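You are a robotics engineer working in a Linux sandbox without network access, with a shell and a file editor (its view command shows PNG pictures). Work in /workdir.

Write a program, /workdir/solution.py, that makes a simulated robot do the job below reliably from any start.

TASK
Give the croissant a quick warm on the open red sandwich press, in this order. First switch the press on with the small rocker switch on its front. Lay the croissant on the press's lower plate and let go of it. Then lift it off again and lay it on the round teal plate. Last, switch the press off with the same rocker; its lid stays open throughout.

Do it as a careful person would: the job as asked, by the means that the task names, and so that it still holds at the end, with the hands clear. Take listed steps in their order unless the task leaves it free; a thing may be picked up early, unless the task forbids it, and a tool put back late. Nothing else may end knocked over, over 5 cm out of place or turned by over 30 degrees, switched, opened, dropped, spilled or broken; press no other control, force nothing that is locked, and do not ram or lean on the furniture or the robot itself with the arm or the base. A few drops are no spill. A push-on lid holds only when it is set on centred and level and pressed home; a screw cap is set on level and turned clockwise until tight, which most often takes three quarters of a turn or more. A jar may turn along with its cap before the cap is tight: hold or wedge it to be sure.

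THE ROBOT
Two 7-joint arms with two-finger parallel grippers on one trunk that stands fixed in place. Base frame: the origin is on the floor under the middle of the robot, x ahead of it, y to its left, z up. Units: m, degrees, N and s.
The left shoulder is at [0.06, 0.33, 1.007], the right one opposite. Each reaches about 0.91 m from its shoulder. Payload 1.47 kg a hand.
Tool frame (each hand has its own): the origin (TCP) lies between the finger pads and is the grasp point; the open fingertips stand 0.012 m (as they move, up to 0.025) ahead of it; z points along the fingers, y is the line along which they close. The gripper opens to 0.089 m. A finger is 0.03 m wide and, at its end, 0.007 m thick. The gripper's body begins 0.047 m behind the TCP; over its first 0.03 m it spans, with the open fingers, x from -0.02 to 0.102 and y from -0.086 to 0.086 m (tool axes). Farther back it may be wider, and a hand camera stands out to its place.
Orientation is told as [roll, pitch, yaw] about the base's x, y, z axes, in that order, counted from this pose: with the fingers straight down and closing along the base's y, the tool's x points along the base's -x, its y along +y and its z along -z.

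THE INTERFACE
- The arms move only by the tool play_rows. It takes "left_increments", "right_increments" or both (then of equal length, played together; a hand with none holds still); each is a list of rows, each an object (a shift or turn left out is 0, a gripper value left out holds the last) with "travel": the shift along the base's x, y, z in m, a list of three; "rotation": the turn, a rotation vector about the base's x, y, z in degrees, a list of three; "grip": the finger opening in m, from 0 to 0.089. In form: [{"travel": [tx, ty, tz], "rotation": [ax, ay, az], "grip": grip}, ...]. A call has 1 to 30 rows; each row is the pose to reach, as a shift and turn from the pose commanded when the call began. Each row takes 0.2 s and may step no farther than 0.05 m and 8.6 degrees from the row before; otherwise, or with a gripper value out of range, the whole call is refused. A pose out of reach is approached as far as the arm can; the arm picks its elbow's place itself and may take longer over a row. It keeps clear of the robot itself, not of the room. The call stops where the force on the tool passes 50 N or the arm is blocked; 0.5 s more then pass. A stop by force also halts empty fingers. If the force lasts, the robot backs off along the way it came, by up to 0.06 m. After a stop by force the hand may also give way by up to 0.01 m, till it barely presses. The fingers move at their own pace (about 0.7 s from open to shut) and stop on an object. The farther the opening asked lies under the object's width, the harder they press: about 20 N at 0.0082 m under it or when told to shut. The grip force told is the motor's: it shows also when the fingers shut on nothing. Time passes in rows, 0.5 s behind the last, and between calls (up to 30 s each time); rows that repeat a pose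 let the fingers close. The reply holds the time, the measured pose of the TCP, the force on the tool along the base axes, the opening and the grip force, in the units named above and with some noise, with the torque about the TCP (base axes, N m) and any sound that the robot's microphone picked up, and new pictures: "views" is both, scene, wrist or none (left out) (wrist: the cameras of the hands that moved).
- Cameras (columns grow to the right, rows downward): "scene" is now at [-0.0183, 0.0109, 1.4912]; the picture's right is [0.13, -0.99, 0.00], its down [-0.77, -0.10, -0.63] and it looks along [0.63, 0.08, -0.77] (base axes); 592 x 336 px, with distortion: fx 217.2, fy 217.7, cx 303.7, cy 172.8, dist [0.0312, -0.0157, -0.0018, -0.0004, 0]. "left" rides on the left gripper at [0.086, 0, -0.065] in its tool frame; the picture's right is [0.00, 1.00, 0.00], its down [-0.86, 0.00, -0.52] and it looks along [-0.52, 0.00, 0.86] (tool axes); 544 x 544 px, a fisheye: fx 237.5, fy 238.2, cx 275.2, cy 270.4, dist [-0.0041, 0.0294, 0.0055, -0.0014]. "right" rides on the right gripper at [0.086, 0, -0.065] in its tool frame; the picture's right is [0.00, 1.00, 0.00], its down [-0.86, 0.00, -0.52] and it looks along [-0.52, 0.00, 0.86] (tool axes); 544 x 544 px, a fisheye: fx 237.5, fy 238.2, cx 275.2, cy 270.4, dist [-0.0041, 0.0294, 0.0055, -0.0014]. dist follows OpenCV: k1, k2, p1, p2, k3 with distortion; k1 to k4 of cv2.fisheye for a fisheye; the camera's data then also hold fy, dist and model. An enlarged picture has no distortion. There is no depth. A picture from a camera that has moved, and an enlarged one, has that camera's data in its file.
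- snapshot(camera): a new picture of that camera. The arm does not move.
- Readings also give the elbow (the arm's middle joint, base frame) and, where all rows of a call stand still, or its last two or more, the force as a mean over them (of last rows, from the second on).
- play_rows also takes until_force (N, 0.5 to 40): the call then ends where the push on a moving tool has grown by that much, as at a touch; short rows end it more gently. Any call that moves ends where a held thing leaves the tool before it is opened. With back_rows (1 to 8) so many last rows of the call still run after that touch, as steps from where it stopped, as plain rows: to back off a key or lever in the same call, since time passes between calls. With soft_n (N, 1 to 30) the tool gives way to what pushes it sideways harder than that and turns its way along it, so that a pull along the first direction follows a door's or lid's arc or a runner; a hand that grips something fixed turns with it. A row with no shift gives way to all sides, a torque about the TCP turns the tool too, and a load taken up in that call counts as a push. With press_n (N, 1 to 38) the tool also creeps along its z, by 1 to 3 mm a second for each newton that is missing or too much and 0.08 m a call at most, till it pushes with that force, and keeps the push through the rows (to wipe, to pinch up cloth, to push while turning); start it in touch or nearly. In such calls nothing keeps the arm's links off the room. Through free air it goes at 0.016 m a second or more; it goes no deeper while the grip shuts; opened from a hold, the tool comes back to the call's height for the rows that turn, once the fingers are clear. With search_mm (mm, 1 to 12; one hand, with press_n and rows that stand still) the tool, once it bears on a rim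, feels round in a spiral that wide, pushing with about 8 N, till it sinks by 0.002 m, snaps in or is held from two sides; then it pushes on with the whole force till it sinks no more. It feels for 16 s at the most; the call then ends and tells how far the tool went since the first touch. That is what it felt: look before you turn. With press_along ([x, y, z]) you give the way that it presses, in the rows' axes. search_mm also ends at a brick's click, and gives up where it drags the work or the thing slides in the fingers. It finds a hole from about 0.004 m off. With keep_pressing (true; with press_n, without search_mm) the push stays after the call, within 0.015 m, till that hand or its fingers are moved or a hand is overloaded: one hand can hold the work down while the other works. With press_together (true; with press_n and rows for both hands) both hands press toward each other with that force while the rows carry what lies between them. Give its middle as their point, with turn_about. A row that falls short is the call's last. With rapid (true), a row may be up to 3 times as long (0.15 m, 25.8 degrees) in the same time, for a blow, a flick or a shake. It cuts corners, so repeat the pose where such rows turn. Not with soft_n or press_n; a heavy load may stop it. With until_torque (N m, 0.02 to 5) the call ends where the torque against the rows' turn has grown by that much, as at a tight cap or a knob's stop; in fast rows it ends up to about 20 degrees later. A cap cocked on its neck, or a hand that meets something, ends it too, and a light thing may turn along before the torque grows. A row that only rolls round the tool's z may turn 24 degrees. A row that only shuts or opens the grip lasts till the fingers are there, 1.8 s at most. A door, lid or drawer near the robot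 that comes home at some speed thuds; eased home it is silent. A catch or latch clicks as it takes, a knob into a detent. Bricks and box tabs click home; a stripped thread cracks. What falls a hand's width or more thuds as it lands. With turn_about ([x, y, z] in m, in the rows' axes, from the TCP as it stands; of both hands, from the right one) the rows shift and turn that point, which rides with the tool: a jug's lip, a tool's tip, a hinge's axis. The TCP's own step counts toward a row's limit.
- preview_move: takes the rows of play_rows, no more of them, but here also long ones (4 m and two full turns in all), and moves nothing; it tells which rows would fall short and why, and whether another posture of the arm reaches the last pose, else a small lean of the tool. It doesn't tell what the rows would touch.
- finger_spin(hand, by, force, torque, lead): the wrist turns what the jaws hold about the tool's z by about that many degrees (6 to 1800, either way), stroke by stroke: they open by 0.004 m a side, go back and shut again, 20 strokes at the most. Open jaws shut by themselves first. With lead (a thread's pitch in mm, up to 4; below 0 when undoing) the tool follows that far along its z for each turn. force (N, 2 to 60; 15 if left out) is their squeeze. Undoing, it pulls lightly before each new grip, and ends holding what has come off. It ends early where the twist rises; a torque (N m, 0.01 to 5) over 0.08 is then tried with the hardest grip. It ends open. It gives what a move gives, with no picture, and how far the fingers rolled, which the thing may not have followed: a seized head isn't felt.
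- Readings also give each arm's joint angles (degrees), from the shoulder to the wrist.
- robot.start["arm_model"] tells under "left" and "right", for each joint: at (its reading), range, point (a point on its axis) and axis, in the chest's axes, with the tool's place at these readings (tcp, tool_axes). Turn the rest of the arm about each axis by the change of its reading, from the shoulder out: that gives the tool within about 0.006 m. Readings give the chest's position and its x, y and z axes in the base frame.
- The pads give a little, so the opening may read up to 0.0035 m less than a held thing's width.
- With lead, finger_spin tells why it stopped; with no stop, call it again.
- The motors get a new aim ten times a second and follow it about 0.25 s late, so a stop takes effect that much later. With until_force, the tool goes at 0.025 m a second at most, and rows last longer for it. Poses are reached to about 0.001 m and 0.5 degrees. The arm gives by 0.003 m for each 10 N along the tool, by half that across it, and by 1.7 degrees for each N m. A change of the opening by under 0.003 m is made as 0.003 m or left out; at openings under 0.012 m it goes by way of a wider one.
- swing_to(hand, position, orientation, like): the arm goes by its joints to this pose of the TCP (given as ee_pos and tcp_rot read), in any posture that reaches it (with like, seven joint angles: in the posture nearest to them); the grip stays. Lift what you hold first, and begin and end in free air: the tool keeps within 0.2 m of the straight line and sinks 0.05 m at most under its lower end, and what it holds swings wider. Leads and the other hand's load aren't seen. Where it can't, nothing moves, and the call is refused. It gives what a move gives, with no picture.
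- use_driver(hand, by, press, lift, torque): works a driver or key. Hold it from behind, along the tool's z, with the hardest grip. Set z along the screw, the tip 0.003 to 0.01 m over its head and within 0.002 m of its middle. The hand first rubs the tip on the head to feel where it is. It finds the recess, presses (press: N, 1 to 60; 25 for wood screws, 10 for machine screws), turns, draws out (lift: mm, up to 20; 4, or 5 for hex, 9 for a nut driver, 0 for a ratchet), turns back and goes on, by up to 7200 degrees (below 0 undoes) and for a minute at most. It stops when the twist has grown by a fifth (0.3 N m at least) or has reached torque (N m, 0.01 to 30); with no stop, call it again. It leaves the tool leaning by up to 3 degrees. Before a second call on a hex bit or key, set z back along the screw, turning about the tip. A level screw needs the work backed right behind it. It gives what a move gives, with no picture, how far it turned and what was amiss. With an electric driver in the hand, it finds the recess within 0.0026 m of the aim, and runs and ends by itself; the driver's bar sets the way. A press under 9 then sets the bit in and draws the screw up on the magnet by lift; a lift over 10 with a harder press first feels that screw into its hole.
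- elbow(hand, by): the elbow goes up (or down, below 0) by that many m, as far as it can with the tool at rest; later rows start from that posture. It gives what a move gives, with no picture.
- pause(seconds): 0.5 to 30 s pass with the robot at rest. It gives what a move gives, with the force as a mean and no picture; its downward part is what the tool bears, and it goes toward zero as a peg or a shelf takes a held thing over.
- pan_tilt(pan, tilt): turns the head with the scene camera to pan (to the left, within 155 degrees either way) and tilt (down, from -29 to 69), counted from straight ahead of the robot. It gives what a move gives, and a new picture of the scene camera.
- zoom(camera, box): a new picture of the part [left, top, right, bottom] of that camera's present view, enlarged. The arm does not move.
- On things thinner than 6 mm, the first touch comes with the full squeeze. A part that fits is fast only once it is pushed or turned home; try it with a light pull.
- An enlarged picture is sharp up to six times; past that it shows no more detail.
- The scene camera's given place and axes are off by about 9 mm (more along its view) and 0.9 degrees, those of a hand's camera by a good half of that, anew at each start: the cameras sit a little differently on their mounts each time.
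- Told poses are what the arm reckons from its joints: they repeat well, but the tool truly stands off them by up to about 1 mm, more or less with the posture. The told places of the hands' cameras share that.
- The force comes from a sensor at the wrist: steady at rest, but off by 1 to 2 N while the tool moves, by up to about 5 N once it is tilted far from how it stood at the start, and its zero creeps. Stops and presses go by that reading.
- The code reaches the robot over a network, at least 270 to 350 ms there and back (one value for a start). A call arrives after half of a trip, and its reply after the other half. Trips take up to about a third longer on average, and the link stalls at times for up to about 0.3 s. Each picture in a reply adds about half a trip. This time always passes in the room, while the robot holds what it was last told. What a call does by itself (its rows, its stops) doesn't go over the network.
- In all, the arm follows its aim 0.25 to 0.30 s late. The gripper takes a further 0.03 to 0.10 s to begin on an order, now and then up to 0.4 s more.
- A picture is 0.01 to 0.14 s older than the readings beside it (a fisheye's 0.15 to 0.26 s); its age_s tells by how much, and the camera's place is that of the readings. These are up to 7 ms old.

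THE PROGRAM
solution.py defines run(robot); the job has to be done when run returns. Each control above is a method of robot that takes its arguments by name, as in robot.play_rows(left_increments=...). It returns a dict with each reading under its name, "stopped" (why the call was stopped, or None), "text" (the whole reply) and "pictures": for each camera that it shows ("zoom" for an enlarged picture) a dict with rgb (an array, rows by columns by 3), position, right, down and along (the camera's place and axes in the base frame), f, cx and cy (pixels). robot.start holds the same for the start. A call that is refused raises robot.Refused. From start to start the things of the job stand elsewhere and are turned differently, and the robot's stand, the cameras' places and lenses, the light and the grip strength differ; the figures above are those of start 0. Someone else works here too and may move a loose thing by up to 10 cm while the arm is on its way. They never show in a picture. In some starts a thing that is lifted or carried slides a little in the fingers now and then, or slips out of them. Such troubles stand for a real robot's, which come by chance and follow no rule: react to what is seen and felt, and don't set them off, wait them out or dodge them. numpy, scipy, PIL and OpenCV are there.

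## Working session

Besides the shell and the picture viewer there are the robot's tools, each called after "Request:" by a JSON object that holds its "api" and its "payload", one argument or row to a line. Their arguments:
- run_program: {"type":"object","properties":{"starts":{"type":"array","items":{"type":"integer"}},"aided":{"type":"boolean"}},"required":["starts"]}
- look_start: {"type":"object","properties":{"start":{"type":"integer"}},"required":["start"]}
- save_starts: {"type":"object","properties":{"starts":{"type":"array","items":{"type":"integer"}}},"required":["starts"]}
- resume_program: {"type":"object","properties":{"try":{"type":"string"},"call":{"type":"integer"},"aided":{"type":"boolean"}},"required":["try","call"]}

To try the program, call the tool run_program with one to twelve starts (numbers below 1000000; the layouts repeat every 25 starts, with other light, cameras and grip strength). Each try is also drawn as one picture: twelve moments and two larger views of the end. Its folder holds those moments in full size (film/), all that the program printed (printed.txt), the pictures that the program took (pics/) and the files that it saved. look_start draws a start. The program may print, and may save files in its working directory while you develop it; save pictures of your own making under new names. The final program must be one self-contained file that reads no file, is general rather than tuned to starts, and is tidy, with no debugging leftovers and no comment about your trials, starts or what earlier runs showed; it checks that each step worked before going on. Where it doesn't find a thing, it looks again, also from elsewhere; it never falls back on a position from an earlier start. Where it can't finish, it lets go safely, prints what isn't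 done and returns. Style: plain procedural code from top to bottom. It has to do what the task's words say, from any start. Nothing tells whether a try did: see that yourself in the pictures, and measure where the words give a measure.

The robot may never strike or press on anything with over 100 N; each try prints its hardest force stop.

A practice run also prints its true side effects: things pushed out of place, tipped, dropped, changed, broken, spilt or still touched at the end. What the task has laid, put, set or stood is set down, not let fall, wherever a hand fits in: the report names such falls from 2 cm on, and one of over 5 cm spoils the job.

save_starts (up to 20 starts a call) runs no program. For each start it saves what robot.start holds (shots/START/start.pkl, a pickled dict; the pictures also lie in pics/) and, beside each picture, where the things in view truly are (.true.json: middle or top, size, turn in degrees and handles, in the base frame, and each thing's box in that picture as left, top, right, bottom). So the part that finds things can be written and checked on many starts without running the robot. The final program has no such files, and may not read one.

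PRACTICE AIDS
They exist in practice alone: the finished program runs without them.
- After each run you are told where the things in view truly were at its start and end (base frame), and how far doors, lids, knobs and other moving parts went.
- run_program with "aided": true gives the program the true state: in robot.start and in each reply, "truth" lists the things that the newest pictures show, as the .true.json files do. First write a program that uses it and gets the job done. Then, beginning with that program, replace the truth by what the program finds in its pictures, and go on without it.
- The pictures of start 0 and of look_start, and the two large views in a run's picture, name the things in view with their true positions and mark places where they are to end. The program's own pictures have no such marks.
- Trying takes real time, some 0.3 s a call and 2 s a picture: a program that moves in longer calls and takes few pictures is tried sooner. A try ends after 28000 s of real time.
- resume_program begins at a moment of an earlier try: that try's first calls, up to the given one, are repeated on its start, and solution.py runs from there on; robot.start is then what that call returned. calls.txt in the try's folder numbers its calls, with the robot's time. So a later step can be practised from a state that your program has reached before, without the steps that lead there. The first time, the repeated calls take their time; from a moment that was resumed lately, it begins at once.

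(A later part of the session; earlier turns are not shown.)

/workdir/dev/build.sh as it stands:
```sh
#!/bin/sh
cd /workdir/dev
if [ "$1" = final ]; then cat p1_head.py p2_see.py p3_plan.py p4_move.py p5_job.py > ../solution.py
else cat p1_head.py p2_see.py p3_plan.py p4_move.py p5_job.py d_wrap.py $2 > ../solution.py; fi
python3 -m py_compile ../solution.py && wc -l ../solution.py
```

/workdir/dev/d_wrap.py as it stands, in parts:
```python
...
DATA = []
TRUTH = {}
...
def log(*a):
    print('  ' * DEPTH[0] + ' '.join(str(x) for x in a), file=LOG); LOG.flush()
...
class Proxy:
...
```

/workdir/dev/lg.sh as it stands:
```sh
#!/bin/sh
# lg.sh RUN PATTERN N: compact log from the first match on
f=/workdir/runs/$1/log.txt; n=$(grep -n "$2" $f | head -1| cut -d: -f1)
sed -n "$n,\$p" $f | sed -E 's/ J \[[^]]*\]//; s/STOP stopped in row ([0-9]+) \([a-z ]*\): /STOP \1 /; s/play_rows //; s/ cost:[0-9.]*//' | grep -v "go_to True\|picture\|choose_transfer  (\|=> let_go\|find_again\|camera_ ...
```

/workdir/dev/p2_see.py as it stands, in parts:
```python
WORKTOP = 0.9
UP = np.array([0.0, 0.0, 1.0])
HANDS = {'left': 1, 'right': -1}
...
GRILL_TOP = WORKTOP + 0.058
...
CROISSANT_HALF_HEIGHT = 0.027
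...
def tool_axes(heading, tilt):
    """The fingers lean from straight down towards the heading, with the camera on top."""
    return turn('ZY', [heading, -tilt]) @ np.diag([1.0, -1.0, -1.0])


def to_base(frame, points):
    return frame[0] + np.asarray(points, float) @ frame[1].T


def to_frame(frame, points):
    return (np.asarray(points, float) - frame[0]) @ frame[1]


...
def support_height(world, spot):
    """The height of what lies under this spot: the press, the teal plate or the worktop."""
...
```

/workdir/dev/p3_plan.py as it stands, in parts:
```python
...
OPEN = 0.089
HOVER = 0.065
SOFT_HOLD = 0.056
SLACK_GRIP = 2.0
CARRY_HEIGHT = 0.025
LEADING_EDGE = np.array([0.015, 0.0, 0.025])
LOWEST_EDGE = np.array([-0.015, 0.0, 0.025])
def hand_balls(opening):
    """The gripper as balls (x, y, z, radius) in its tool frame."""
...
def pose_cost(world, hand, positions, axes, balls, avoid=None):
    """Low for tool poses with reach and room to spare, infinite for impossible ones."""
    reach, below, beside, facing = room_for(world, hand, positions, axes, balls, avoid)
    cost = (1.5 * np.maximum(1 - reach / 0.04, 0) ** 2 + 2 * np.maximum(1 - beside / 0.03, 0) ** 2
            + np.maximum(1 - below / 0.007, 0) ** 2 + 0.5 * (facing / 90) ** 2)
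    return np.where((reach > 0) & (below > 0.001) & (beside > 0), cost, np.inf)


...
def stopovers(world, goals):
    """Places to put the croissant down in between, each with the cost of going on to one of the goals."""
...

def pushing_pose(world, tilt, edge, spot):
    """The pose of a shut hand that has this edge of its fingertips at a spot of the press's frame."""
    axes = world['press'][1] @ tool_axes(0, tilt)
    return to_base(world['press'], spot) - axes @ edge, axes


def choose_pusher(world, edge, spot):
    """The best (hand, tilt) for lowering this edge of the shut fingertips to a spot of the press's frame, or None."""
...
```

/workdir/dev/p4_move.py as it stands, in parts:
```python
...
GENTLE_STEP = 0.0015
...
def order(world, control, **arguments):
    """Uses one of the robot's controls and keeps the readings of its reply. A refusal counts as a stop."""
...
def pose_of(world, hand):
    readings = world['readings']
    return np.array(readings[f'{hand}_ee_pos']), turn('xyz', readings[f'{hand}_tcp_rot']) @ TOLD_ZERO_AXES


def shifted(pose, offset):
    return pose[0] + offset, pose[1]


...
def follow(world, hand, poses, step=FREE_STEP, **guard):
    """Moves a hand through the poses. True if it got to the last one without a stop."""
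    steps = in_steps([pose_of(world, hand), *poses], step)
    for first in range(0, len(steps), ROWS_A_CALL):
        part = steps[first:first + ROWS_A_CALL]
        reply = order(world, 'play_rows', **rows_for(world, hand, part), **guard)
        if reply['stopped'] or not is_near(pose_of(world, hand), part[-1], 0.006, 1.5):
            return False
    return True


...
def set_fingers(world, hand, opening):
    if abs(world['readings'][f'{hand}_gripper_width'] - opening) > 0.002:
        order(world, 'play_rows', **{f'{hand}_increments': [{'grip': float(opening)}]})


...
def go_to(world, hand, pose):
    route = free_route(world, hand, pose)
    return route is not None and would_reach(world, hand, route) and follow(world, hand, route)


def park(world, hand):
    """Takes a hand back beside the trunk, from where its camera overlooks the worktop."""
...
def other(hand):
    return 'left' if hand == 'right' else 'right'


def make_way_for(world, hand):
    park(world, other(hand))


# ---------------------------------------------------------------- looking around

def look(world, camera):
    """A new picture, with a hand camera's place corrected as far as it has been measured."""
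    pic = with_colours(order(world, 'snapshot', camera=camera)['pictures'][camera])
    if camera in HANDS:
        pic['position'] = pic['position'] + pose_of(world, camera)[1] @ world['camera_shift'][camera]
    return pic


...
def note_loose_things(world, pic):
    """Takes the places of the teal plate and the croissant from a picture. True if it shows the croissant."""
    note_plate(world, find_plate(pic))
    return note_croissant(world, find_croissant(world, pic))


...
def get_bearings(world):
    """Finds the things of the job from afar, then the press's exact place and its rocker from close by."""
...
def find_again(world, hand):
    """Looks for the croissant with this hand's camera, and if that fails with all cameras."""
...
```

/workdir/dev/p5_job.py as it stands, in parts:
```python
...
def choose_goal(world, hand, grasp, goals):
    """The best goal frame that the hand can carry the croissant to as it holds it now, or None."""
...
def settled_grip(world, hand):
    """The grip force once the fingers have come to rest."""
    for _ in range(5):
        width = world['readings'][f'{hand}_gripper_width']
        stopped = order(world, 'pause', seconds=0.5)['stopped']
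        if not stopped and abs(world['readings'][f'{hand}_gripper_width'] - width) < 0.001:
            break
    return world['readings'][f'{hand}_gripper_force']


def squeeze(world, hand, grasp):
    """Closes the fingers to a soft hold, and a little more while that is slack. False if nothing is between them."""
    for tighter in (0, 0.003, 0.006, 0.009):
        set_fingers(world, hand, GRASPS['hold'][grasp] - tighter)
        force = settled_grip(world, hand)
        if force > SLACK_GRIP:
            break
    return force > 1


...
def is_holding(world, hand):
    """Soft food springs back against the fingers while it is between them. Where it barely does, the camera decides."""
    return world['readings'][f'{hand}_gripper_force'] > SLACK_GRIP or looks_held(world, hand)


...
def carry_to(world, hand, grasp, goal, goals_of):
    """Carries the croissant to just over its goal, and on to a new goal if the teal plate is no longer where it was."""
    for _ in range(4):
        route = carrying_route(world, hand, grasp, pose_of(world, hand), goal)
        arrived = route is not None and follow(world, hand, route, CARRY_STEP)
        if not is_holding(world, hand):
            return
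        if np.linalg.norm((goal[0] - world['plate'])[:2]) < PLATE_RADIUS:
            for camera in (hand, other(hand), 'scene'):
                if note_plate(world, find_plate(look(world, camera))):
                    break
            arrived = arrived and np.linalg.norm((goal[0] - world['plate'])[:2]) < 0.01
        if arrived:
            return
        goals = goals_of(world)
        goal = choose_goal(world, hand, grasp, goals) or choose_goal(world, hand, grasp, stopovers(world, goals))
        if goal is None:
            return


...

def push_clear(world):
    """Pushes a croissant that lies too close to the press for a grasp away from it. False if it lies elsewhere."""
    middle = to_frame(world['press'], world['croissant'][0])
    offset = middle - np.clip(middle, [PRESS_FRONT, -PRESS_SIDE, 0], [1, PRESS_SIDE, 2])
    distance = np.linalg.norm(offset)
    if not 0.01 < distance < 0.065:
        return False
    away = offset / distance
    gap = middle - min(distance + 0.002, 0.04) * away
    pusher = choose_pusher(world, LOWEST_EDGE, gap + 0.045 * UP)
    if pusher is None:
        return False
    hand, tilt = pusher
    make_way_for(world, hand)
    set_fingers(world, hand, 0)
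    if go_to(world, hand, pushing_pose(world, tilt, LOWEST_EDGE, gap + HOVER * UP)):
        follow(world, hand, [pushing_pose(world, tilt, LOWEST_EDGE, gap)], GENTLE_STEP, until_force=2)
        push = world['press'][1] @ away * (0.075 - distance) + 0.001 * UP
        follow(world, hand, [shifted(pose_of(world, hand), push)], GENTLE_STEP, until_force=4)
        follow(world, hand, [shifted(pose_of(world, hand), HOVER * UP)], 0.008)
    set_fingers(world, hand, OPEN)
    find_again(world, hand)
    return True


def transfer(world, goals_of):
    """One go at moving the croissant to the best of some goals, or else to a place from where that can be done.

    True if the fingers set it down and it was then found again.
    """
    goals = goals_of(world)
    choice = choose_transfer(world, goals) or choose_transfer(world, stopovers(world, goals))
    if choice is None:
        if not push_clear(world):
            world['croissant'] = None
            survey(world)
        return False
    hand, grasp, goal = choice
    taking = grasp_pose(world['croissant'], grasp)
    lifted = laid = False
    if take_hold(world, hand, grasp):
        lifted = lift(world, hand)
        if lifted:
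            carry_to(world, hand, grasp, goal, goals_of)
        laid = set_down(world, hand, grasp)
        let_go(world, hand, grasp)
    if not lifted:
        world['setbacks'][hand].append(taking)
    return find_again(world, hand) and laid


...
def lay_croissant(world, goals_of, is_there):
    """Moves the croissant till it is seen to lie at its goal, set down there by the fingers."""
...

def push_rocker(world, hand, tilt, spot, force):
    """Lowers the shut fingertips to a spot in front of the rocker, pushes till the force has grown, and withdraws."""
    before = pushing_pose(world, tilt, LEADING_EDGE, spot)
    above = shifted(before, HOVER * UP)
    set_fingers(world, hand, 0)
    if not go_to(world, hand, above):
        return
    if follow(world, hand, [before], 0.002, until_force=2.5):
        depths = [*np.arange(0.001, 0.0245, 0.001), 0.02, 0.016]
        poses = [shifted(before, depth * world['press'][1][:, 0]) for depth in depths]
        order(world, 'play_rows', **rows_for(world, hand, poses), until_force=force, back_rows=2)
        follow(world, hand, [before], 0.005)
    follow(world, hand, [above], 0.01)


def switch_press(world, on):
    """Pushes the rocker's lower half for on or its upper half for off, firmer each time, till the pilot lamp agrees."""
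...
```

```bash
cd /workdir/dev; for s in 402 403 404; do f=/workdir/runs/031_start$s/log.txt; n=$(grep -n "push_clear" $f | head -1 | cut -d: -f1); echo == $s; sed -n "$((n-12)),$((n+16))p" $f | grep -v "camera_shift\|go_to\|choose_transfer" | sed -E 's/ J \[[^]]*\]//; s/STOP stopped in row ([0-9]+) \([a-z ]*\): /STOP \1 /; s/play_rows //' | cut -c1-170 | sed 's/^ *//'; done
```

```text
== 402
=> let_go None  
find_again  left
#129 picture left
find_plate {middle:[0.7955, 0.2495, 0.906] fit:0.8889} ERR [0.5, 3.5] 
find_croissant {frame:<[0.8249, 0.0959, 0.927] [-129, 0, 0]> fit:0.2272 cost:0.8667} ERR [21.9, -33.1, -5.0] 49.0 
=> find_again True  
=> transfer False  (1.8s)
transfer  plate_goals
push_clear 
=> push_clear False  
survey 
#131 t221.0 left n28 <[0.3793, 0.4202, 1.2192] [-5, -45, -180]> F [1.4, 1.6, -1.6] w 0.0887 0.0  
#132 t222.1 swing_to left n0 <[0.3795, 0.4204, 1.2203] [-5, -45, -180]> F [1.7, 1.7, -1.6] w 0.0887 0.1  
#133 picture left
#134 picture right
#135 picture scene
find_croissant {frame:<[0.8012, 0.1313, 0.927] [-179, 0, 0]> fit:1 cost:0.2978} ERR [-1.8, 2.3, -5.0] -0.7 
find_croissant {frame:<[0.7991, 0.1356, 0.927] [-151, 0, 0]> fit:0.726 cost:0.446} ERR [-3.9, 6.6, -5.0] 26.7 
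find_croissant {frame:<[0.7982, 0.1174, 0.927] [179, 0, 0]> fit:0.7851 cost:0.2396} ERR [-4.8, -11.6, -5.0] -3.4 
=> survey True  
=> transfer False  
transfer  plate_goals
== 403
=> let_go None  
find_again  right
#75 picture right
find_plate {middle:[0.6797, 0.2526, 0.906] fit:0.8611} ERR [3.7, 3.6] 
find_croissant {frame:<[0.7449, 0.139, 0.927] [-172, 0, 0]> fit:0.9333 cost:0.2604} ERR [5.9, 0.0, -0.0] 1.4 
=> find_again True  
=> transfer False  (1.7s)
transfer  plate_goals
push_clear 
#77 t138.8 right n26 <[0.3798, -0.4205, 1.2197] [5, -45, -180]> F [0.2, 0.5, -0.6] w 0.0887 0.1  
#78 t140.4 swing_to right n0 <[0.3801, -0.4206, 1.2199] [5, -45, 180]> F [0.2, 1.1, -1.3] w 0.0887 0.1  
#79 t142.0 left n1 <[0.3799, 0.4201, 1.2198] [-5, -45, 180]> F [0.1, 0.1, 0.4] w 0.0 22.5  
#81 t148.4 left n22 <[0.7471, 0.0995, 1.0215] [0, -25, 180]> F [-0.3, -0.2, 0.2] w 0.0 22.6 C[-8, 39, -95] y7 t2 foot0.898 
#82 t155.6 left n28 <[0.7478, 0.0985, 0.9801] [0, -25, 180]> F [0.0, 0.0, 0.2] w 0.0 22.4 C[-9, 40, -53] y7 t2 foot0.898 
#83 t157.6 left n16 <[0.7482, 0.0991, 0.9746] [0, -25, 180]> F [0.0, -0.2, 0.8] w 0.0 22.7 C[-9, 40, -48] y7 t2 foot0.898 STOP 6 the force on the tool changed by as
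#84 t163.3 left n24 <[0.7482, 0.1342, 0.9761] [0, -25, 180]> F [0.1, -2.1, 2.2] w 0.0 22.7 C[-13, 16, -50] y18 t1 foot0.898 
#85 t166.1 left n9 <[0.7479, 0.1341, 1.0406] [0, -25, 180]> F [0.2, -0.5, 0.0] w 0.0 22.9 C[-12, 15, -114] y19 t0 foot0.9 
#86 t167.7 left n1 <[0.7479, 0.1343, 1.0403] [0, -25, 180]> F [0.1, -0.2, -0.1] w 0.0887 0.0 C[-12, 15, -113] y19 t0 foot0.9 
find_again  left
#87 picture left
find_plate {middle:[0.6711, 0.2538, 0.906] fit:0.5972} ERR [-0.9, -2.2] 
find_croissant {frame:<[0.7368, 0.1493, 0.9269] [-161, 0, 0]> fit:0.9756 cost:0.1458} ERR [0.8, 0.3, -0.1] 0.4 
=> find_again True  
== 404
=> let_go None  
find_again  left
#84 picture left
find_plate {middle:[0.7775, 0.2457, 0.906] fit:0.5694} ERR [0.5, -1.3] 
find_croissant {frame:<[0.7907, 0.131, 0.9271] [4, 0, 0]> fit:0.9789 cost:0.1779} ERR [3.7, -2.0, -9.9] 2.5 
=> find_again True  
=> transfer False  (1.7s)
transfer  plate_goals
push_clear 
#85 t155.5 left n1 <[0.7586, 0.1383, 1.1286] [7, -49, 180]> F [-0.3, -0.1, 0.0] w 0.0 22.8  
#87 t157.8 left n5 <[0.7876, 0.0964, 1.0206] [-1, -35, -180]> F [-0.5, 0.3, 0.6] w 0.0 22.8 C[-1, 37, -84] y2 t9 foot0.903 
#88 t164.3 left n28 <[0.7888, 0.0972, 0.9784] [-1, -35, -180]> F [-0.4, -0.1, 0.1] w 0.0 22.9 C[-2, 36, -41] y2 t9 foot0.903 
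#89 t166.1 left n15 <[0.7879, 0.0965, 0.9753] [-1, -35, -180]> F [-0.3, 0.2, 0.8] w 0.0 22.7 C[-1, 36, -38] y2 t9 foot0.903 STOP 5 the force on the tool changed by 
#90 t172.6 left n28 <[0.7876, 0.1372, 0.9766] [-1, -35, 180]> F [-0.3, -1.9, 2.4] w 0.0 23.1 C[-6, 16, -49] y5 t29 foot0.888 
#91 t173.7 left n1 <[0.7895, 0.1389, 0.977] [-1, -35, 180]> F [-0.3, -2.3, 2.4] w 0.0 22.5 C[-7, 14, -49] y6 t28 foot0.889 
#92 t176.4 left n9 <[0.7889, 0.1399, 1.0418] [-1, -35, -180]> F [0.2, 0.3, 0.1] w 0.0 22.5 C[-6, 11, -113] y5 t30 foot0.889 
#93 t178.5 left n1 <[0.789, 0.1398, 1.0409] [-1, -35, -180]> F [-0.1, -0.1, 0.1] w 0.0888 0.1 C[-6, 11, -112] y5 t30 foot0.889 
find_again  left
#94 picture left
find_plate {middle:[0.7735, 0.2724, 0.906] fit:0.8333} ERR [-1.5, 0.4] 
find_croissant {frame:<[0.7848, 0.15, 0.927] [-174, 0, 0]> fit:0.9747 cost:0.1364} ERR [1.8, -1.0, -2.0] 1.5 
=> find_again True  
=> push_clear True  
=> transfer False  
```

```bash
cd /workdir/dev; cat > x9.py <<'E'

def new_world(robot):
    for t in robot.start.get('truth', []): TRUTH[t['name']] = t
    return {'robot': Proxy(robot), 'readings': robot.start, 'camera_shift': {hand: np.zeros(3) for hand in HANDS},
             'press': None, 'rocker': None, 'plate': None, 'croissant': None, 'neighbours': [], 'views': [],
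             'held': None, 'setbacks': {hand: [] for hand in HANDS}}
def run(robot):
    world = new_world(robot)
    world['press'] = np.array([0.819, -0.05, 0]), np.eye(3)
    for hand in HANDS: park(world, hand)
    world['press'] = None
    get_bearings(world)
    log('DRAG')
    middle = to_frame(world['press'], world['croissant'][0])
    spot = middle + [0.015, 0, 0.015]
    keep = world['croissant']
    world['croissant'] = keep[0] - 0.1 * UP, keep[1]
    hand, tilt = choose_pusher(world, LOWEST_EDGE, spot + 0.015 * UP)
    world['croissant'] = keep
    make_way_for(world, hand)
    set_fingers(world, hand, 0)
    go_to(world, hand, pushing_pose(world, tilt, LOWEST_EDGE, spot + HOVER * UP))
    look(world, hand)
    follow(world, hand, [pushing_pose(world, tilt, LOWEST_EDGE, spot)], GENTLE_STEP, until_force=2)
    for i in range(5):
        follow(world, hand, [shifted(pose_of(world, hand), -0.03 * world['press'][1][:, 0])], 0.003)
        look(world, hand)
    follow(world, hand, [shifted(pose_of(world, hand), HOVER * UP)], 0.008)
    set_fingers(world, hand, OPEN)
    find_again(world, hand)
    pickle.dump(DATA, open('data.pkl', 'wb'))
E
./build.sh dev x9.py
```

```text
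1245 ../solution.py
```

Request:
{"api": "resume_program", "payload": {
  "try": "031_start404",
  "call": 84,
  "aided": true
}}

```text
start 404: the program ran to its end; ended at 230 s after 37 calls; force stops 0; side effects: treat croissant was dropped, not set down; croissant was let fall 7 cm into its place; picture: runs/033_start404/film.png
truly, at the start (base frame, m): sandwich press switch middle [0.699, -0.16, 0.928], turned to -7.0 degrees (shut -7.0, open 7.0); croissant middle [0.845, -0.263, 0.927], turned 1.0 degrees; second sandwich press plate top [0.819, -0.05, 0.958], turned -90.0 degrees; teal plate middle [0.777, 0.244, 0.908], turned -173.0 degrees
truly, at the end (base frame, m): sandwich press switch middle [0.7, -0.163, 0.927], turned to 7.0 degrees (shut -7.0, open 7.0); croissant middle [0.76, 0.133, 0.93], turned 24.0 degrees; second sandwich press plate top [0.819, -0.051, 0.958], turned -89.0 degrees; teal plate middle [0.776, 0.254, 0.908], turned -175.0 degrees; toaster browning dial middle [0.671, 0.42, 0.938], turned to 100.0 degrees (shut 0.0, open 250.0); sandwich press middle [0.836, -0.051, 0.934], turned -89.0 degrees; toaster middle [0.812, 0.45, 0.995], turned -90.0 degrees; toaster cancel button middle [0.675, 0.48, 0.938], slid to -0.0 (shut 0.0, open 0.002); sandwich press plate middle [0.999, -0.05, 1.106], turned to 100.0 degrees (shut 0.0, open 100.0); toaster cord middle [1.033, 0.317, 0.927]; toaster plug middle [1.087, 0.25, 1.06], turned -90.0 degrees; mini oven door middle [0.697, -0.661, 1.043], turned to -0.0 degrees (shut 0.0, open 88.0)
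truly, parts that move: sandwich press switch turns from -7 (shut) to 7 (open) degrees: -7 at the start, -7 to 7 on the way, 7 at the end; toaster browning dial turns from 0 (shut) to 250 (open) degrees: 100 at the start, 100 to 100 on the way, 100 at the end; toaster lever slides from 0 (shut) to 76 (open) mm: -0 at the start, -0 to -0 on the way, -0 at the end; mini oven door turns from 0 (shut) to 88 (open) degrees: -0 at the start, -0 to -0 on the way, -0 at the end; sandwich press plate turns from 0 (shut) to 100 (open) degrees: 100 at the start, 100 to 100 on the way, 100 at the end; toaster cancel button slides from 0 (shut) to 2 (open) mm: -0 at the start, -0 to -0 on the way, -0 at the end; napkin drawer slides from 0 (shut) to 420 (open) mm: -0 at the start, -0 to -0 on the way, -0 at the end
```

```bash
cd /workdir/dev; ./lg.sh 033_start404 DRAG 40
```

```text
DRAG
#17 t186.8 right n16 <[0.3799, -0.4204, 1.2201] [5, -45, 180]> F [0.4, -0.2, 0.1] w 0.0888 0.1  
#18 t187.9 swing_to right n0 <[0.3798, -0.4195, 1.2199] [5, -45, 180]> F [-0.1, -0.2, 0.2] w 0.0888 0.0  
#19 t189.6 left n1 <[0.3801, 0.4201, 1.2201] [-5, -45, 180]> F [-0.3, 0.1, 0.1] w 0.0 22.7  
#21 t195.5 left n22 <[0.8067, 0.1653, 1.0315] [0, -35, -180]> F [0.0, 0.0, -0.2] w 0.0 22.7 C[-20, -32, -95] y2 t9 foot0.903 
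#23 t202.5 left n28 <[0.8076, 0.1661, 0.9904] [0, -35, -180]> F [-0.2, 0.1, 0.2] w 0.0 22.5 C[-20, -33, -53] y2 t9 foot0.903 
#24 t206.6 left n16 <[0.8073, 0.1665, 0.9676] [-1, -35, -180]> F [0.6, 1.1, 1.0] w 0.0 22.4 C[-20, -34, -33] y0 t14 foot0.895 
#25 t209.7 left n11 <[0.7771, 0.1668, 0.9669] [-1, -35, -180]> F [0.3, 2.0, 0.5] w 0.0 23.2 C[-5, -36, -37] y9 t16 foot0.888 
#27 t213.3 left n11 <[0.7464, 0.166, 0.967] [-1, -35, -180]> F [-0.2, 1.9, 1.4] w 0.0 22.7 C[14, -34, -37] y24 t14 foot0.885 
#29 t216.9 left n11 <[0.7171, 0.1669, 0.9672] [-1, -35, -180]> F [0.0, 0.1, 0.5] w 0.0 22.7 C[43, -33, -37] y24 t15 foot0.884 
#31 t220.5 left n11 <[0.6868, 0.167, 0.9682] [-1, -35, -180]> F [0.0, 0.2, 0.2] w 0.0 22.9 C[74, -33, -38] y24 t15 foot0.884 
#33 t224.2 left n11 <[0.657, 0.1675, 0.9677] [-1, -35, -180]> F [0.1, 0.0, 0.0] w 0.0 22.6 C[103, -33, -38] y24 t15 foot0.884 
#35 t227.3 left n9 <[0.6572, 0.1672, 1.0324] [-1, -35, -180]> F [-0.4, -0.1, 0.2] w 0.0 23.3  
#36 t229.4 left n1 <[0.6572, 0.1672, 1.0321] [-1, -35, -180]> F [-0.3, -0.3, 0.2] w 0.0888 0.0  
find_croissant {frame:<[0.7658, 0.1339, 0.9273] [22, 0, 0]> fit:0.9518} ERR [5.8, 0.9, -2.7] -2.2 
```

```bash
cd /workdir/dev; grep "find_croissant\|picture" /workdir/runs/033_start404/log.txt | head -30 | cut -c1-170
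```

```text
  #4 picture left
  #5 picture right
  #6 picture scene
  find_croissant {frame:<[0.8022, 0.1334, 0.927] [-179, 0, 0]> fit:0.9541 cost:0.175} ERR [15.2, 0.4, -10.0] -0.6 
  find_croissant {frame:<[0.8048, 0.1892, 0.933] [-177, 0, 0]> fit:0.7882 cost:0.3215} ERR [17.8, 56.2, -4.0] 1.0 
  find_croissant {frame:<[0.7903, 0.1171, 0.9349] [-176, -4, 0]> fit:0.5 cost:0.08591} ERR [3.3, -15.9, -2.1] 2.5 
  #9 picture left
  find_croissant {frame:<[0.7915, 0.1354, 0.9271] [-179, 0, 0]> fit:0.7984 cost:0.4733} ERR [4.5, 2.4, -9.9] -0.6 
  #15 picture right
  find_croissant {frame:<[0.7942, 0.166, 0.9229] [150, 18, 0]> fit:0.4068 cost:0.3403} ERR [7.2, 33.0, -14.1] -31.9 
#22 picture left
#26 picture left
#28 picture left
#30 picture left
#32 picture left
#34 picture left
  #37 picture left
  find_croissant {frame:<[0.7658, 0.1339, 0.9273] [22, 0, 0]> fit:0.9518 cost:0.2827} ERR [5.8, 0.9, -2.7] -2.2 
```

```bash
cd /workdir/dev; cat > x9.py <<'E'

def new_world(robot):
    for t in robot.start.get('truth', []): TRUTH[t['name']] = t
    return {'robot': Proxy(robot), 'readings': robot.start, 'camera_shift': {hand: np.zeros(3) for hand in HANDS},
             'press': None, 'rocker': None, 'plate': None, 'croissant': None, 'neighbours': [], 'views': [],
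             'held': None, 'setbacks': {hand: [] for hand in HANDS}}
def run(robot):
    world = new_world(robot)
    world['press'] = np.array([0.819, -0.05, 0]), np.eye(3)
    for hand in HANDS: park(world, hand)
    world['press'] = None
    get_bearings(world)
    log('DRAG')
    hand, tilt = 'left', 35
    make_way_for(world, hand)
    go_to(world, hand, pushing_pose(world, tilt, LOWEST_EDGE, np.array([-0.06, 0.19, WORKTOP + 0.13])))
    note_loose_things(world, look(world, hand))
    middle = to_frame(world['press'], world['croissant'][0])
    spot = middle + [BEHIND, 0, DOWN]
    set_fingers(world, hand, 0)
    go_to(world, hand, pushing_pose(world, tilt, LOWEST_EDGE, spot + HOVER * UP))
    follow(world, hand, [pushing_pose(world, tilt, LOWEST_EDGE, spot)], GENTLE_STEP, until_force=2)
    for i in range(5):
        follow(world, hand, [shifted(pose_of(world, hand), -0.03 * world['press'][1][:, 0])], 0.003)
    follow(world, hand, [shifted(pose_of(world, hand), HOVER * UP)], 0.008)
    set_fingers(world, hand, OPEN)
    find_again(world, hand)
    pickle.dump(DATA, open('data.pkl', 'wb'))
BEHIND, DOWN = 0.02, 0.01
E
./build.sh dev x9.py
```

```text
1243 ../solution.py
```

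Request:
{"api": "resume_program", "payload": {
  "try": "031_start404",
  "call": 84,
  "aided": true
}}

```text
start 404: the program ran to its end; ended at 228 s after 34 calls; force stops 0; side effects: treat croissant was dropped, not set down; croissant was let fall 7 cm into its place; picture: runs/034_start404/film.png
truly, at the start (base frame, m): sandwich press switch middle [0.699, -0.16, 0.928], turned to -7.0 degrees (shut -7.0, open 7.0); croissant middle [0.845, -0.263, 0.927], turned 1.0 degrees; second sandwich press plate top [0.819, -0.05, 0.958], turned -90.0 degrees; teal plate middle [0.777, 0.244, 0.908], turned -173.0 degrees
truly, at the end (base frame, m): sandwich press switch middle [0.699, -0.16, 0.927], turned to 7.0 degrees (shut -7.0, open 7.0); croissant middle [0.776, 0.132, 0.931], turned 2.0 degrees; second sandwich press plate top [0.819, -0.05, 0.958], turned -90.0 degrees; teal plate middle [0.777, 0.252, 0.908], turned -175.0 degrees; sandwich press middle [0.836, -0.05, 0.934], turned -90.0 degrees; toaster browning dial middle [0.671, 0.42, 0.938], turned to 100.0 degrees (shut 0.0, open 250.0); toaster middle [0.812, 0.45, 0.995], turned -90.0 degrees; toaster cancel button middle [0.675, 0.48, 0.938], slid to -0.0 (shut 0.0, open 0.002); sandwich press plate middle [0.999, -0.05, 1.106], turned to 100.0 degrees (shut 0.0, open 100.0); mini oven door middle [0.697, -0.661, 1.043], turned to -0.0 degrees (shut 0.0, open 88.0); toaster cord middle [1.033, 0.317, 0.927]; toaster plug middle [1.087, 0.25, 1.06], turned -90.0 degrees
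truly, parts that move: sandwich press switch turns from -7 (shut) to 7 (open) degrees: -7 at the start, -7 to 7 on the way, 7 at the end; sandwich press plate turns from 0 (shut) to 100 (open) degrees: 100 at the start, 100 to 100 on the way, 100 at the end; toaster lever slides from 0 (shut) to 76 (open) mm: -0 at the start, -0 to -0 on the way, -0 at the end; toaster browning dial turns from 0 (shut) to 250 (open) degrees: 100 at the start, 100 to 100 on the way, 100 at the end; toaster cancel button slides from 0 (shut) to 2 (open) mm: -0 at the start, -0 to -0 on the way, -0 at the end; mini oven door turns from 0 (shut) to 88 (open) degrees: -0 at the start, -0 to -0 on the way, -0 at the end
```

```bash
cd /workdir/dev; ./lg.sh 034_start404 DRAG 40
```

```text
DRAG
#17 t187.2 right n16 <[0.3789, -0.4203, 1.2205] [5, -45, -180]> F [0.1, 0.3, 0.9] w 0.0888 0.1  
#18 t188.2 swing_to right n0 <[0.3803, -0.4196, 1.2204] [5, -45, -180]> F [0.0, 0.1, 0.7] w 0.0888 0.0  
#20 t193.4 left n20 <[0.7608, 0.1386, 1.0592] [-1, -35, -180]> F [-0.2, -0.2, 0.1] w 0.0888 0.1 C[26, -5, -122] y2 t9 foot0.903 
find_croissant {frame:<[0.7888, 0.1325, 0.9272] [4, 0, 0]> fit:0.9682} ERR [1.8, -0.5, -9.8] 1.9 
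#22 t196.1 left n1 <[0.7606, 0.1388, 1.0592] [-1, -35, -180]> F [-0.2, 0.1, 0.2] w 0.0 23.2 C[26, -6, -122] y2 t9 foot0.903 
#24 t198.1 left n3 <[0.8067, 0.1327, 1.0309] [0, -35, -180]> F [-0.3, 0.1, -0.1] w 0.0 22.8 C[-20, 0, -94] y2 t9 foot0.903 
#25 t204.5 left n28 <[0.8067, 0.1323, 0.9903] [-1, -35, -180]> F [-0.4, -0.1, 0.2] w 0.0 23.1 C[-20, 1, -53] y2 t9 foot0.903 
#26 t206.1 left n16 <[0.8072, 0.1325, 0.9875] [0, -35, -180]> F [-0.3, -0.1, 0.0] w 0.0 23.2 C[-20, 1, -52] y2 t11 foot0.9 STOP 4 the force on the tool changed by as much as was asked; the c
#27 t209.9 left n11 <[0.7767, 0.1321, 0.9893] [0, -35, -180]> F [-0.2, 0.1, 0.0] w 0.0 22.6 C[-1, 0, -58] y2 t20 foot0.885 
#28 t213.8 left n11 <[0.7475, 0.1326, 0.9882] [0, -35, -180]> F [0.0, -0.2, 0.2] w 0.0 22.6 C[28, -1, -57] y2 t20 foot0.885 
#29 t216.9 left n11 <[0.717, 0.1327, 0.9877] [0, -35, -180]> F [-0.1, 0.0, 0.4] w 0.0 22.9 C[59, -1, -57] y2 t20 foot0.885 
#30 t219.9 left n11 <[0.6873, 0.1331, 0.9878] [0, -35, -180]> F [0.1, 0.0, 0.0] w 0.0 23.1 C[89, -1, -57] y2 t20 foot0.885 
#31 t223.0 left n11 <[0.6567, 0.1332, 0.988] [0, -35, -180]> F [-0.1, 0.1, 0.1] w 0.0 22.6  
#32 t225.6 left n9 <[0.6569, 0.1338, 1.053] [0, -35, -180]> F [-0.3, -0.2, 0.0] w 0.0 22.7  
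#33 t227.7 left n1 <[0.657, 0.1338, 1.0532] [0, -35, -180]> F [-0.1, -0.1, -0.2] w 0.0888 0.1  
find_croissant {frame:<[0.7806, 0.1322, 0.9272] [-177, 0, 0]> fit:0.9733} ERR [4.6, 0.2, -3.8] 1.1 
```

```bash
cd /workdir/dev; python3 - <<'E'
s=open('x9.py').read()
a=s.index("    follow(world, hand, [pushing_pose(world, tilt, LOWEST_EDGE, spot)], GENTLE")
b=s.index("    follow(world, hand, [shifted(pose_of(world, hand), HOVER * UP)], 0.008)")
s=s[:a]+'''    order(world, 'pause', seconds=0.5)
    zero = world['readings'][f'{hand}_contact_force'][2]
    lowest = pushing_pose(world, tilt, LOWEST_EDGE, spot)[0][2]
    for i in range(7):
        for j in range(3):
            missing = 2.5 - (world['readings'][f'{hand}_contact_force'][2] - zero)
            pose = pose_of(world, hand)
            if missing < 1 or pose[0][2] < lowest + 0.002: break
            follow(world, hand, [shifted(pose, (lowest - pose[0][2]) * UP)], GENTLE_STEP, until_force=max(missing, 1.8))
        follow(world, hand, [shifted(pose_of(world, hand), -0.02 * world['press'][1][:, 0])], 0.003)
'''+s[b:]
s=s.replace('0.02, 0.01','0.025, 0.005')
open('x9.py','w').write(s)
E
./build.sh dev x9.py
```

```text
1250 ../solution.py
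```

Request:
{"api": "resume_program", "payload": {
  "try": "031_start404",
  "call": 84,
  "aided": true
}}

```text
start 404: the program ran to its end; ended at 244 s after 45 calls; force stops 0; side effects: none; picture: runs/035_start404/film.png
truly, at the start (base frame, m): sandwich press switch middle [0.699, -0.16, 0.928], turned to -7.0 degrees (shut -7.0, open 7.0); croissant middle [0.845, -0.263, 0.927], turned 1.0 degrees; second sandwich press plate top [0.819, -0.05, 0.958], turned -90.0 degrees; teal plate middle [0.777, 0.244, 0.908], turned -173.0 degrees
truly, at the end (base frame, m): sandwich press switch middle [0.699, -0.16, 0.927], turned to 7.0 degrees (shut -7.0, open 7.0); croissant middle [0.695, 0.132, 0.927], turned 1.0 degrees; second sandwich press plate top [0.819, -0.05, 0.958], turned -90.0 degrees; teal plate middle [0.777, 0.254, 0.908], turned -177.0 degrees; sandwich press middle [0.836, -0.05, 0.934], turned -90.0 degrees; toaster browning dial middle [0.671, 0.42, 0.938], turned to 100.0 degrees (shut 0.0, open 250.0); toaster middle [0.812, 0.45, 0.995], turned -90.0 degrees; toaster cancel button middle [0.675, 0.48, 0.938], slid to -0.0 (shut 0.0, open 0.002); sandwich press plate middle [0.999, -0.05, 1.106], turned to 100.0 degrees (shut 0.0, open 100.0); toaster cord middle [1.033, 0.317, 0.927]; toaster plug middle [1.087, 0.25, 1.06], turned -90.0 degrees; mini oven door middle [0.697, -0.661, 1.043], turned to -0.0 degrees (shut 0.0, open 88.0)
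truly, parts that move: sandwich press switch turns from -7 (shut) to 7 (open) degrees: -7 at the start, -7 to 7 on the way, 7 at the end; sandwich press plate turns from 0 (shut) to 100 (open) degrees: 100 at the start, 100 to 100 on the way, 100 at the end; toaster lever slides from 0 (shut) to 76 (open) mm: -0 at the start, -0 to -0 on the way, -0 at the end; toaster browning dial turns from 0 (shut) to 250 (open) degrees: 100 at the start, 100 to 100 on the way, 100 at the end; toaster cancel button slides from 0 (shut) to 2 (open) mm: -0 at the start, -0 to -0 on the way, -0 at the end; mini oven door turns from 0 (shut) to 88 (open) degrees: -0 at the start, -0 to -0 on the way, -0 at the end
```

```bash
cd /workdir/dev; ./lg.sh 035_start404 DRAG 40 | cut -c1-140
```

```text
DRAG
#17 t189.0 right n16 <[0.3806, -0.4196, 1.2196] [5, -45, 180]> F [0.0, -0.4, 0.1] w 0.0888 0.2  
#18 t190.9 swing_to right n0 <[0.3805, -0.4197, 1.2197] [5, -45, 180]> F [0.0, -0.1, 0.1] w 0.0888 0.1  
#20 t196.3 left n20 <[0.7612, 0.1394, 1.0587] [0, -35, 180]> F [-0.3, -0.1, 0.1] w 0.0888 0.2 C[26, -6, -122] y2 t9 foot0.903 
find_croissant {frame:<[0.788, 0.132, 0.9272] [-176, 0, 0]> fit:0.9742} ERR [1.0, -1.0, -9.8] 1.9 
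#22 t198.8 left n1 <[0.7612, 0.1394, 1.0592] [0, -35, 180]> F [-0.2, 0.1, 0.2] w 0.0 22.7 C[26, -6, -122] y2 t9 foot0.903 
#24 t200.8 left n3 <[0.8107, 0.1319, 1.0257] [0, -35, -180]> F [-0.3, -0.1, 0.0] w 0.0 22.4 C[-24, 1, -89] y2 t9 foot0.903 
#25 t202.2 pause left 0.0 22.4 [-0.44, 0.03, 0.12] 
#26 t208.8 left n28 <[0.8108, 0.1312, 0.9859] [0, -35, -180]> F [0.2, -0.3, 1.5] w 0.0 22.4 C[-24, 2, -49] y2 t10 foot0.902 
#27 t210.2 left n16 <[0.8108, 0.1324, 0.9842] [0, -35, -180]> F [-0.2, 0.2, 0.0] w 0.0 22.8 C[-25, 0, -49] y2 t16 foot0.895 STOP 2 the force
#28 t211.8 left n16 <[0.8107, 0.1325, 0.983] [0, -35, -180]> F [-0.1, 0.1, 0.1] w 0.0 22.5 C[-25, -1, -50] y2 t21 foot0.888 STOP 4 the force
#29 t213.8 left n15 <[0.8097, 0.1328, 0.979] [0, -35, -180]> F [-0.3, -0.1, 0.2] w 0.0 22.8 C[-27, 0, -49] y1 t24 foot0.885 STOP 5 the force
#30 t216.0 left n7 <[0.7906, 0.1329, 0.9812] [0, -35, -180]> F [0.6, 0.0, 2.3] w 0.0 22.2 C[-21, 0, -52] y-3 t22 foot0.89 
#31 t218.3 left n7 <[0.7705, 0.1335, 0.98] [0, -35, -180]> F [0.2, 0.8, 1.2] w 0.0 22.6 C[-20, -1, -52] y-2 t16 foot0.892 
#32 t219.8 left n13 <[0.7708, 0.1331, 0.9799] [0, -35, -180]> F [0.2, 0.1, 1.2] w 0.0 22.7 C[-20, -1, -52] y-2 t15 foot0.892 STOP 3 the forc
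#33 t221.3 left n13 <[0.7705, 0.1333, 0.9797] [0, -35, -180]> F [0.2, 0.1, 0.8] w 0.0 22.8 C[-20, 0, -52] y-2 t13 foot0.893 STOP 3 the force
#34 t222.7 left n13 <[0.7708, 0.1334, 0.9798] [0, -35, -180]> F [0.3, 0.2, 0.8] w 0.0 23.2 C[-21, 0, -52] y-2 t13 foot0.893 STOP 3 the force
#35 t225.0 left n7 <[0.7505, 0.1335, 0.9802] [0, -35, -180]> F [0.4, 0.1, 1.7] w 0.0 22.8 C[-14, 0, -54] y-4 t0 foot0.899 
#36 t227.2 left n7 <[0.7301, 0.1333, 0.9802] [0, -35, -180]> F [0.9, 0.0, 1.9] w 0.0 23.1 C[-9, 0, -54] y-2 t1 foot0.898 
#37 t229.5 left n7 <[0.7101, 0.1334, 0.9802] [0, -35, -180]> F [0.5, 0.0, 1.3] w 0.0 22.9 C[5, 1, -53] y-2 t11 foot0.886 
#38 t230.9 left n13 <[0.7105, 0.1334, 0.9796] [0, -35, -180]> F [0.0, 0.0, 1.3] w 0.0 22.5 C[4, 1, -53] y-2 t10 foot0.888 STOP 3 the force o
#39 t232.4 left n13 <[0.7107, 0.1334, 0.9796] [0, -35, -180]> F [0.2, 0.0, 1.1] w 0.0 22.4 C[5, 1, -53] y-2 t9 foot0.889 STOP 3 the force on
#40 t234.1 left n13 <[0.7106, 0.1333, 0.9794] [0, -35, -180]> F [-0.1, 0.0, 0.7] w 0.0 22.6 C[5, 1, -53] y-2 t9 foot0.889 STOP 3 the force o
#41 t236.6 left n7 <[0.6906, 0.1341, 0.9802] [0, -35, -180]> F [0.6, 0.1, 2.0] w 0.0 22.3 C[17, 0, -51] y0 t13 foot0.885 
#42 t238.9 left n7 <[0.6705, 0.1341, 0.9802] [0, -35, -180]> F [0.7, -0.1, 2.0] w 0.0 22.4 C[19, 0, -51] y2 t15 foot0.883 
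#43 t241.5 left n9 <[0.6701, 0.1341, 1.0453] [0, -35, -180]> F [0.0, -0.1, 0.3] w 0.0 22.2 C[25, -2, -118] y1 t0 foot0.9 
#44 t243.6 left n1 <[0.6702, 0.1344, 1.0447] [0, -35, -180]> F [0.0, -0.1, 0.3] w 0.0888 0.1 C[25, -2, -118] y1 t0 foot0.9 
find_croissant {frame:<[0.6969, 0.1337, 0.927] [-178, 0, 0]> fit:0.961} ERR [1.9, 1.7, -0.0] 1.4 
```

```bash
cd /workdir/dev; python3 - <<'E'
def sub(f, old, new):
    s = open(f).read(); assert s.count(old) == 1, (f, old[:50], s.count(old)); open(f, 'w').write(s.replace(old, new))
s = open('p3_plan.py').read()
a = s.index('def pushing_pose')
open('p3_plan.py', 'w').write(s[:a] + '''def pushing_pose(world, lean, edge, spot):
    """The pose of a shut hand that leans by (heading, tilt) with this edge of its fingertips at a spot by the press."""
    axes = world['press'][1] @ tool_axes(*lean)
    return to_base(world['press'], spot) - axes @ edge, axes


def choose_pusher(world, edge, spot, headings=(0,)):
    """The best (hand, lean) for lowering this edge of the shut fingertips to a spot of the press's frame, or None."""
    options = []
    for hand, lean in itertools.product(HANDS, itertools.product(headings, range(15, 51, 5))):
        poses = [pushing_pose(world, lean, edge, spot + rise * UP) for rise in (0, 0.03, HOVER)]
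        costs = pose_cost(world, hand, *map(np.array, zip(*poses)), hand_balls(0), world['croissant'])
        options.append((costs.max() + 0.02 * abs(lean[1] - 25) + 0.01 * abs(lean[0]), hand, lean))
    return min(options)[1:] if np.isfinite(min(options)[0]) else None
''')
sub('p3_plan.py', 'SLACK_GRIP = 2.0\n', 'SLACK_GRIP = 1.4\nSURE_GRIP = 2.0\n')

sub('p4_move.py', '''def make_way_for(world, hand):
    park(world, other(hand))
''', '''def make_way_for(world, hand):
    """Parks the other hand, and this one too if its arm has wound itself up at the shoulder or the wrist."""
    park(world, other(hand))
    joints = world['readings'][f'{hand}_joint angles']
    if abs(joints[0]) > 100 or joints[5] < -12:
        park(world, hand)
''')

s = open('p5_job.py').read()
a, b = s.index('def push_clear'), s.index('def transfer(')
open('p5_job.py', 'w').write(s[:a] + '''def hooking_spot(world):
    """The spot of the press's frame that lies just over the croissant and behind its thickest part."""
    return to_frame(world['press'], world['croissant'][0]) + [0.033, 0, CROISSANT_HALF_HEIGHT + 0.012]


def lower_lightly(world, hand, depth):
    """Lowers the fingers by this much, or till they rest on something that doesn't give way."""
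    end = shifted(pose_of(world, hand), -depth * UP)
    unloaded = world['readings'][f'{hand}_contact_force'][2]
    for _ in range(4):
        arrived = follow(world, hand, [end], GENTLE_STEP, until_force=2.5)
        if arrived or world['readings'][f'{hand}_contact_force'][2] > unloaded + 1.3:
            break


def draw_forward(world):
    """Draws a croissant that is too hemmed in for a grasp towards the robot. False if there is no way to do so."""
    end = -0.005 if support_height(world, world['croissant'][0]) == GRILL_TOP else -0.175
    pusher = choose_pusher(world, LOWEST_EDGE, hooking_spot(world), range(-45, 46, 15))
    if pusher is None or hooking_spot(world)[0] < end + 0.015:
        return False
    hand, lean = pusher
    make_way_for(world, hand)
    set_fingers(world, hand, OPEN)
    if not go_to(world, hand, pushing_pose(world, lean, LOWEST_EDGE, hooking_spot(world) + [-0.04, 0, HOVER])):
        return False
    if not note_loose_things(world, look(world, hand)):
        return False
    spot = hooking_spot(world)
    set_fingers(world, hand, 0)
    if go_to(world, hand, pushing_pose(world, lean, LOWEST_EDGE, spot + 0.02 * UP)):
        lower_lightly(world, hand, 0.052)
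        pull = world['press'][1] @ [end - spot[0], 0, 0]
        follow(world, hand, [shifted(pose_of(world, hand), pull)], 0.003, until_force=4)
        follow(world, hand, [shifted(pose_of(world, hand), 0.08 * UP)], 0.008)
    set_fingers(world, hand, OPEN)
    return find_again(world, hand)


''' + s[b:])
sub('p5_job.py', 'if not push_clear(world):', 'if not draw_forward(world):')
sub('p5_job.py', "_gripper_force'] > SLACK_GRIP or looks_held", "_gripper_force'] > SURE_GRIP or looks_held")
sub('p5_job.py', "    return force > 1\n", "    return force > 0.8\n")
sub('p5_job.py', "def push_rocker(world, hand, tilt, spot, force)", "def push_rocker(world, hand, lean, spot, force)")
sub('p5_job.py', "pushing_pose(world, tilt, LEADING_EDGE, spot)", "pushing_pose(world, lean, LEADING_EDGE, spot)")
sub('p5_job.py', "        hand, tilt = pusher\n", "        hand, lean = pusher\n")
sub('p5_job.py', "push_rocker(world, hand, tilt, spot, force)", "push_rocker(world, hand, lean, spot, force)")
sub('p5_job.py', '''        goal = choose_goal(world, hand, grasp, goals) or choose_goal(world, hand, grasp, stopovers(world, goals))
''', '''        goal = (choose_goal(world, hand, grasp, goals) or choose_goal(world, hand, grasp, stopovers(world, goals))
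                or choose_goal(world, hand, grasp, ([world['croissant']], np.zeros(1))))
''')
sub('d_wrap.py', 'push_clear', 'draw_forward')
E
cat > x9.py <<'E'

# test only: goes on from a moment at which the croissant has fallen on its way to the teal plate
_run = run
def run(robot):
    for t in robot.start.get('truth', []): TRUTH[t['name']] = t
    world = {'robot': Proxy(robot), 'readings': robot.start, 'camera_shift': {hand: np.zeros(3) for hand in HANDS},
             'press': None, 'rocker': None, 'plate': None, 'croissant': None, 'neighbours': [], 'views': [],
             'held': None, 'setbacks': {hand: [] for hand in HANDS}}
    try:
        world['press'] = np.array([0.819, -0.05, 0]), np.eye(3)
        for hand in HANDS: park(world, hand)
        world['press'] = None
        get_bearings(world)
        log('DRAG')
        print(lay_croissant(world, plate_goals, on_plate), switch_press(world, False))
    except Exception: log(traceback.format_exc()); raise
    finally: pickle.dump(DATA, open('data.pkl', 'wb'))
E
./build.sh dev x9.py
```

```text
1251 ../solution.py
```

Request:
{"api": "resume_program", "payload": {
  "try": "031_start404",
  "call": 84,
  "aided": true
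}}

```text
start 404: the program ran to its end; ended at 319 s after 80 calls; force stops 0; side effects: none; picture: runs/036_start404/film.png
truly, at the start (base frame, m): sandwich press switch middle [0.699, -0.16, 0.928], turned to -7.0 degrees (shut -7.0, open 7.0); croissant middle [0.845, -0.263, 0.927], turned 1.0 degrees; second sandwich press plate top [0.819, -0.05, 0.958], turned -90.0 degrees; teal plate middle [0.777, 0.244, 0.908], turned -173.0 degrees
truly, at the end (base frame, m): sandwich press switch middle [0.699, -0.16, 0.928], turned to -7.0 degrees (shut -7.0, open 7.0); croissant middle [0.774, 0.257, 0.933], turned 19.0 degrees; second sandwich press plate top [0.819, -0.05, 0.958], turned -90.0 degrees; teal plate middle [0.774, 0.256, 0.908], turned -180.0 degrees; sandwich press middle [0.836, -0.05, 0.934], turned -90.0 degrees; toaster browning dial middle [0.671, 0.42, 0.938], turned to 100.0 degrees (shut 0.0, open 250.0); sandwich press plate middle [0.999, -0.05, 1.106], turned to 100.0 degrees (shut 0.0, open 100.0); toaster lever middle [0.781, 0.45, 1.026], slid to -0.0 (shut 0.0, open 0.076)
truly, parts that move: sandwich press switch turns from -7 (shut) to 7 (open) degrees: -7 at the start, -7 to 7 on the way, -7 at the end; sandwich press plate turns from 0 (shut) to 100 (open) degrees: 100 at the start, 100 to 100 on the way, 100 at the end; toaster lever slides from 0 (shut) to 76 (open) mm: -0 at the start, -0 to -0 on the way, -0 at the end; toaster browning dial turns from 0 (shut) to 250 (open) degrees: 100 at the start, 100 to 100 on the way, 100 at the end; toaster cancel button slides from 0 (shut) to 2 (open) mm: -0 at the start, -0 to -0 on the way, -0 at the end; mini oven door turns from 0 (shut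) to 88 (open) degrees: -0 at the start, -0 to -0 on the way, -0 at the end; napkin drawer slides from 0 (shut) to 420 (open) mm: -0 at the start, -0 to -0 on the way, -0 at the end
True True
```

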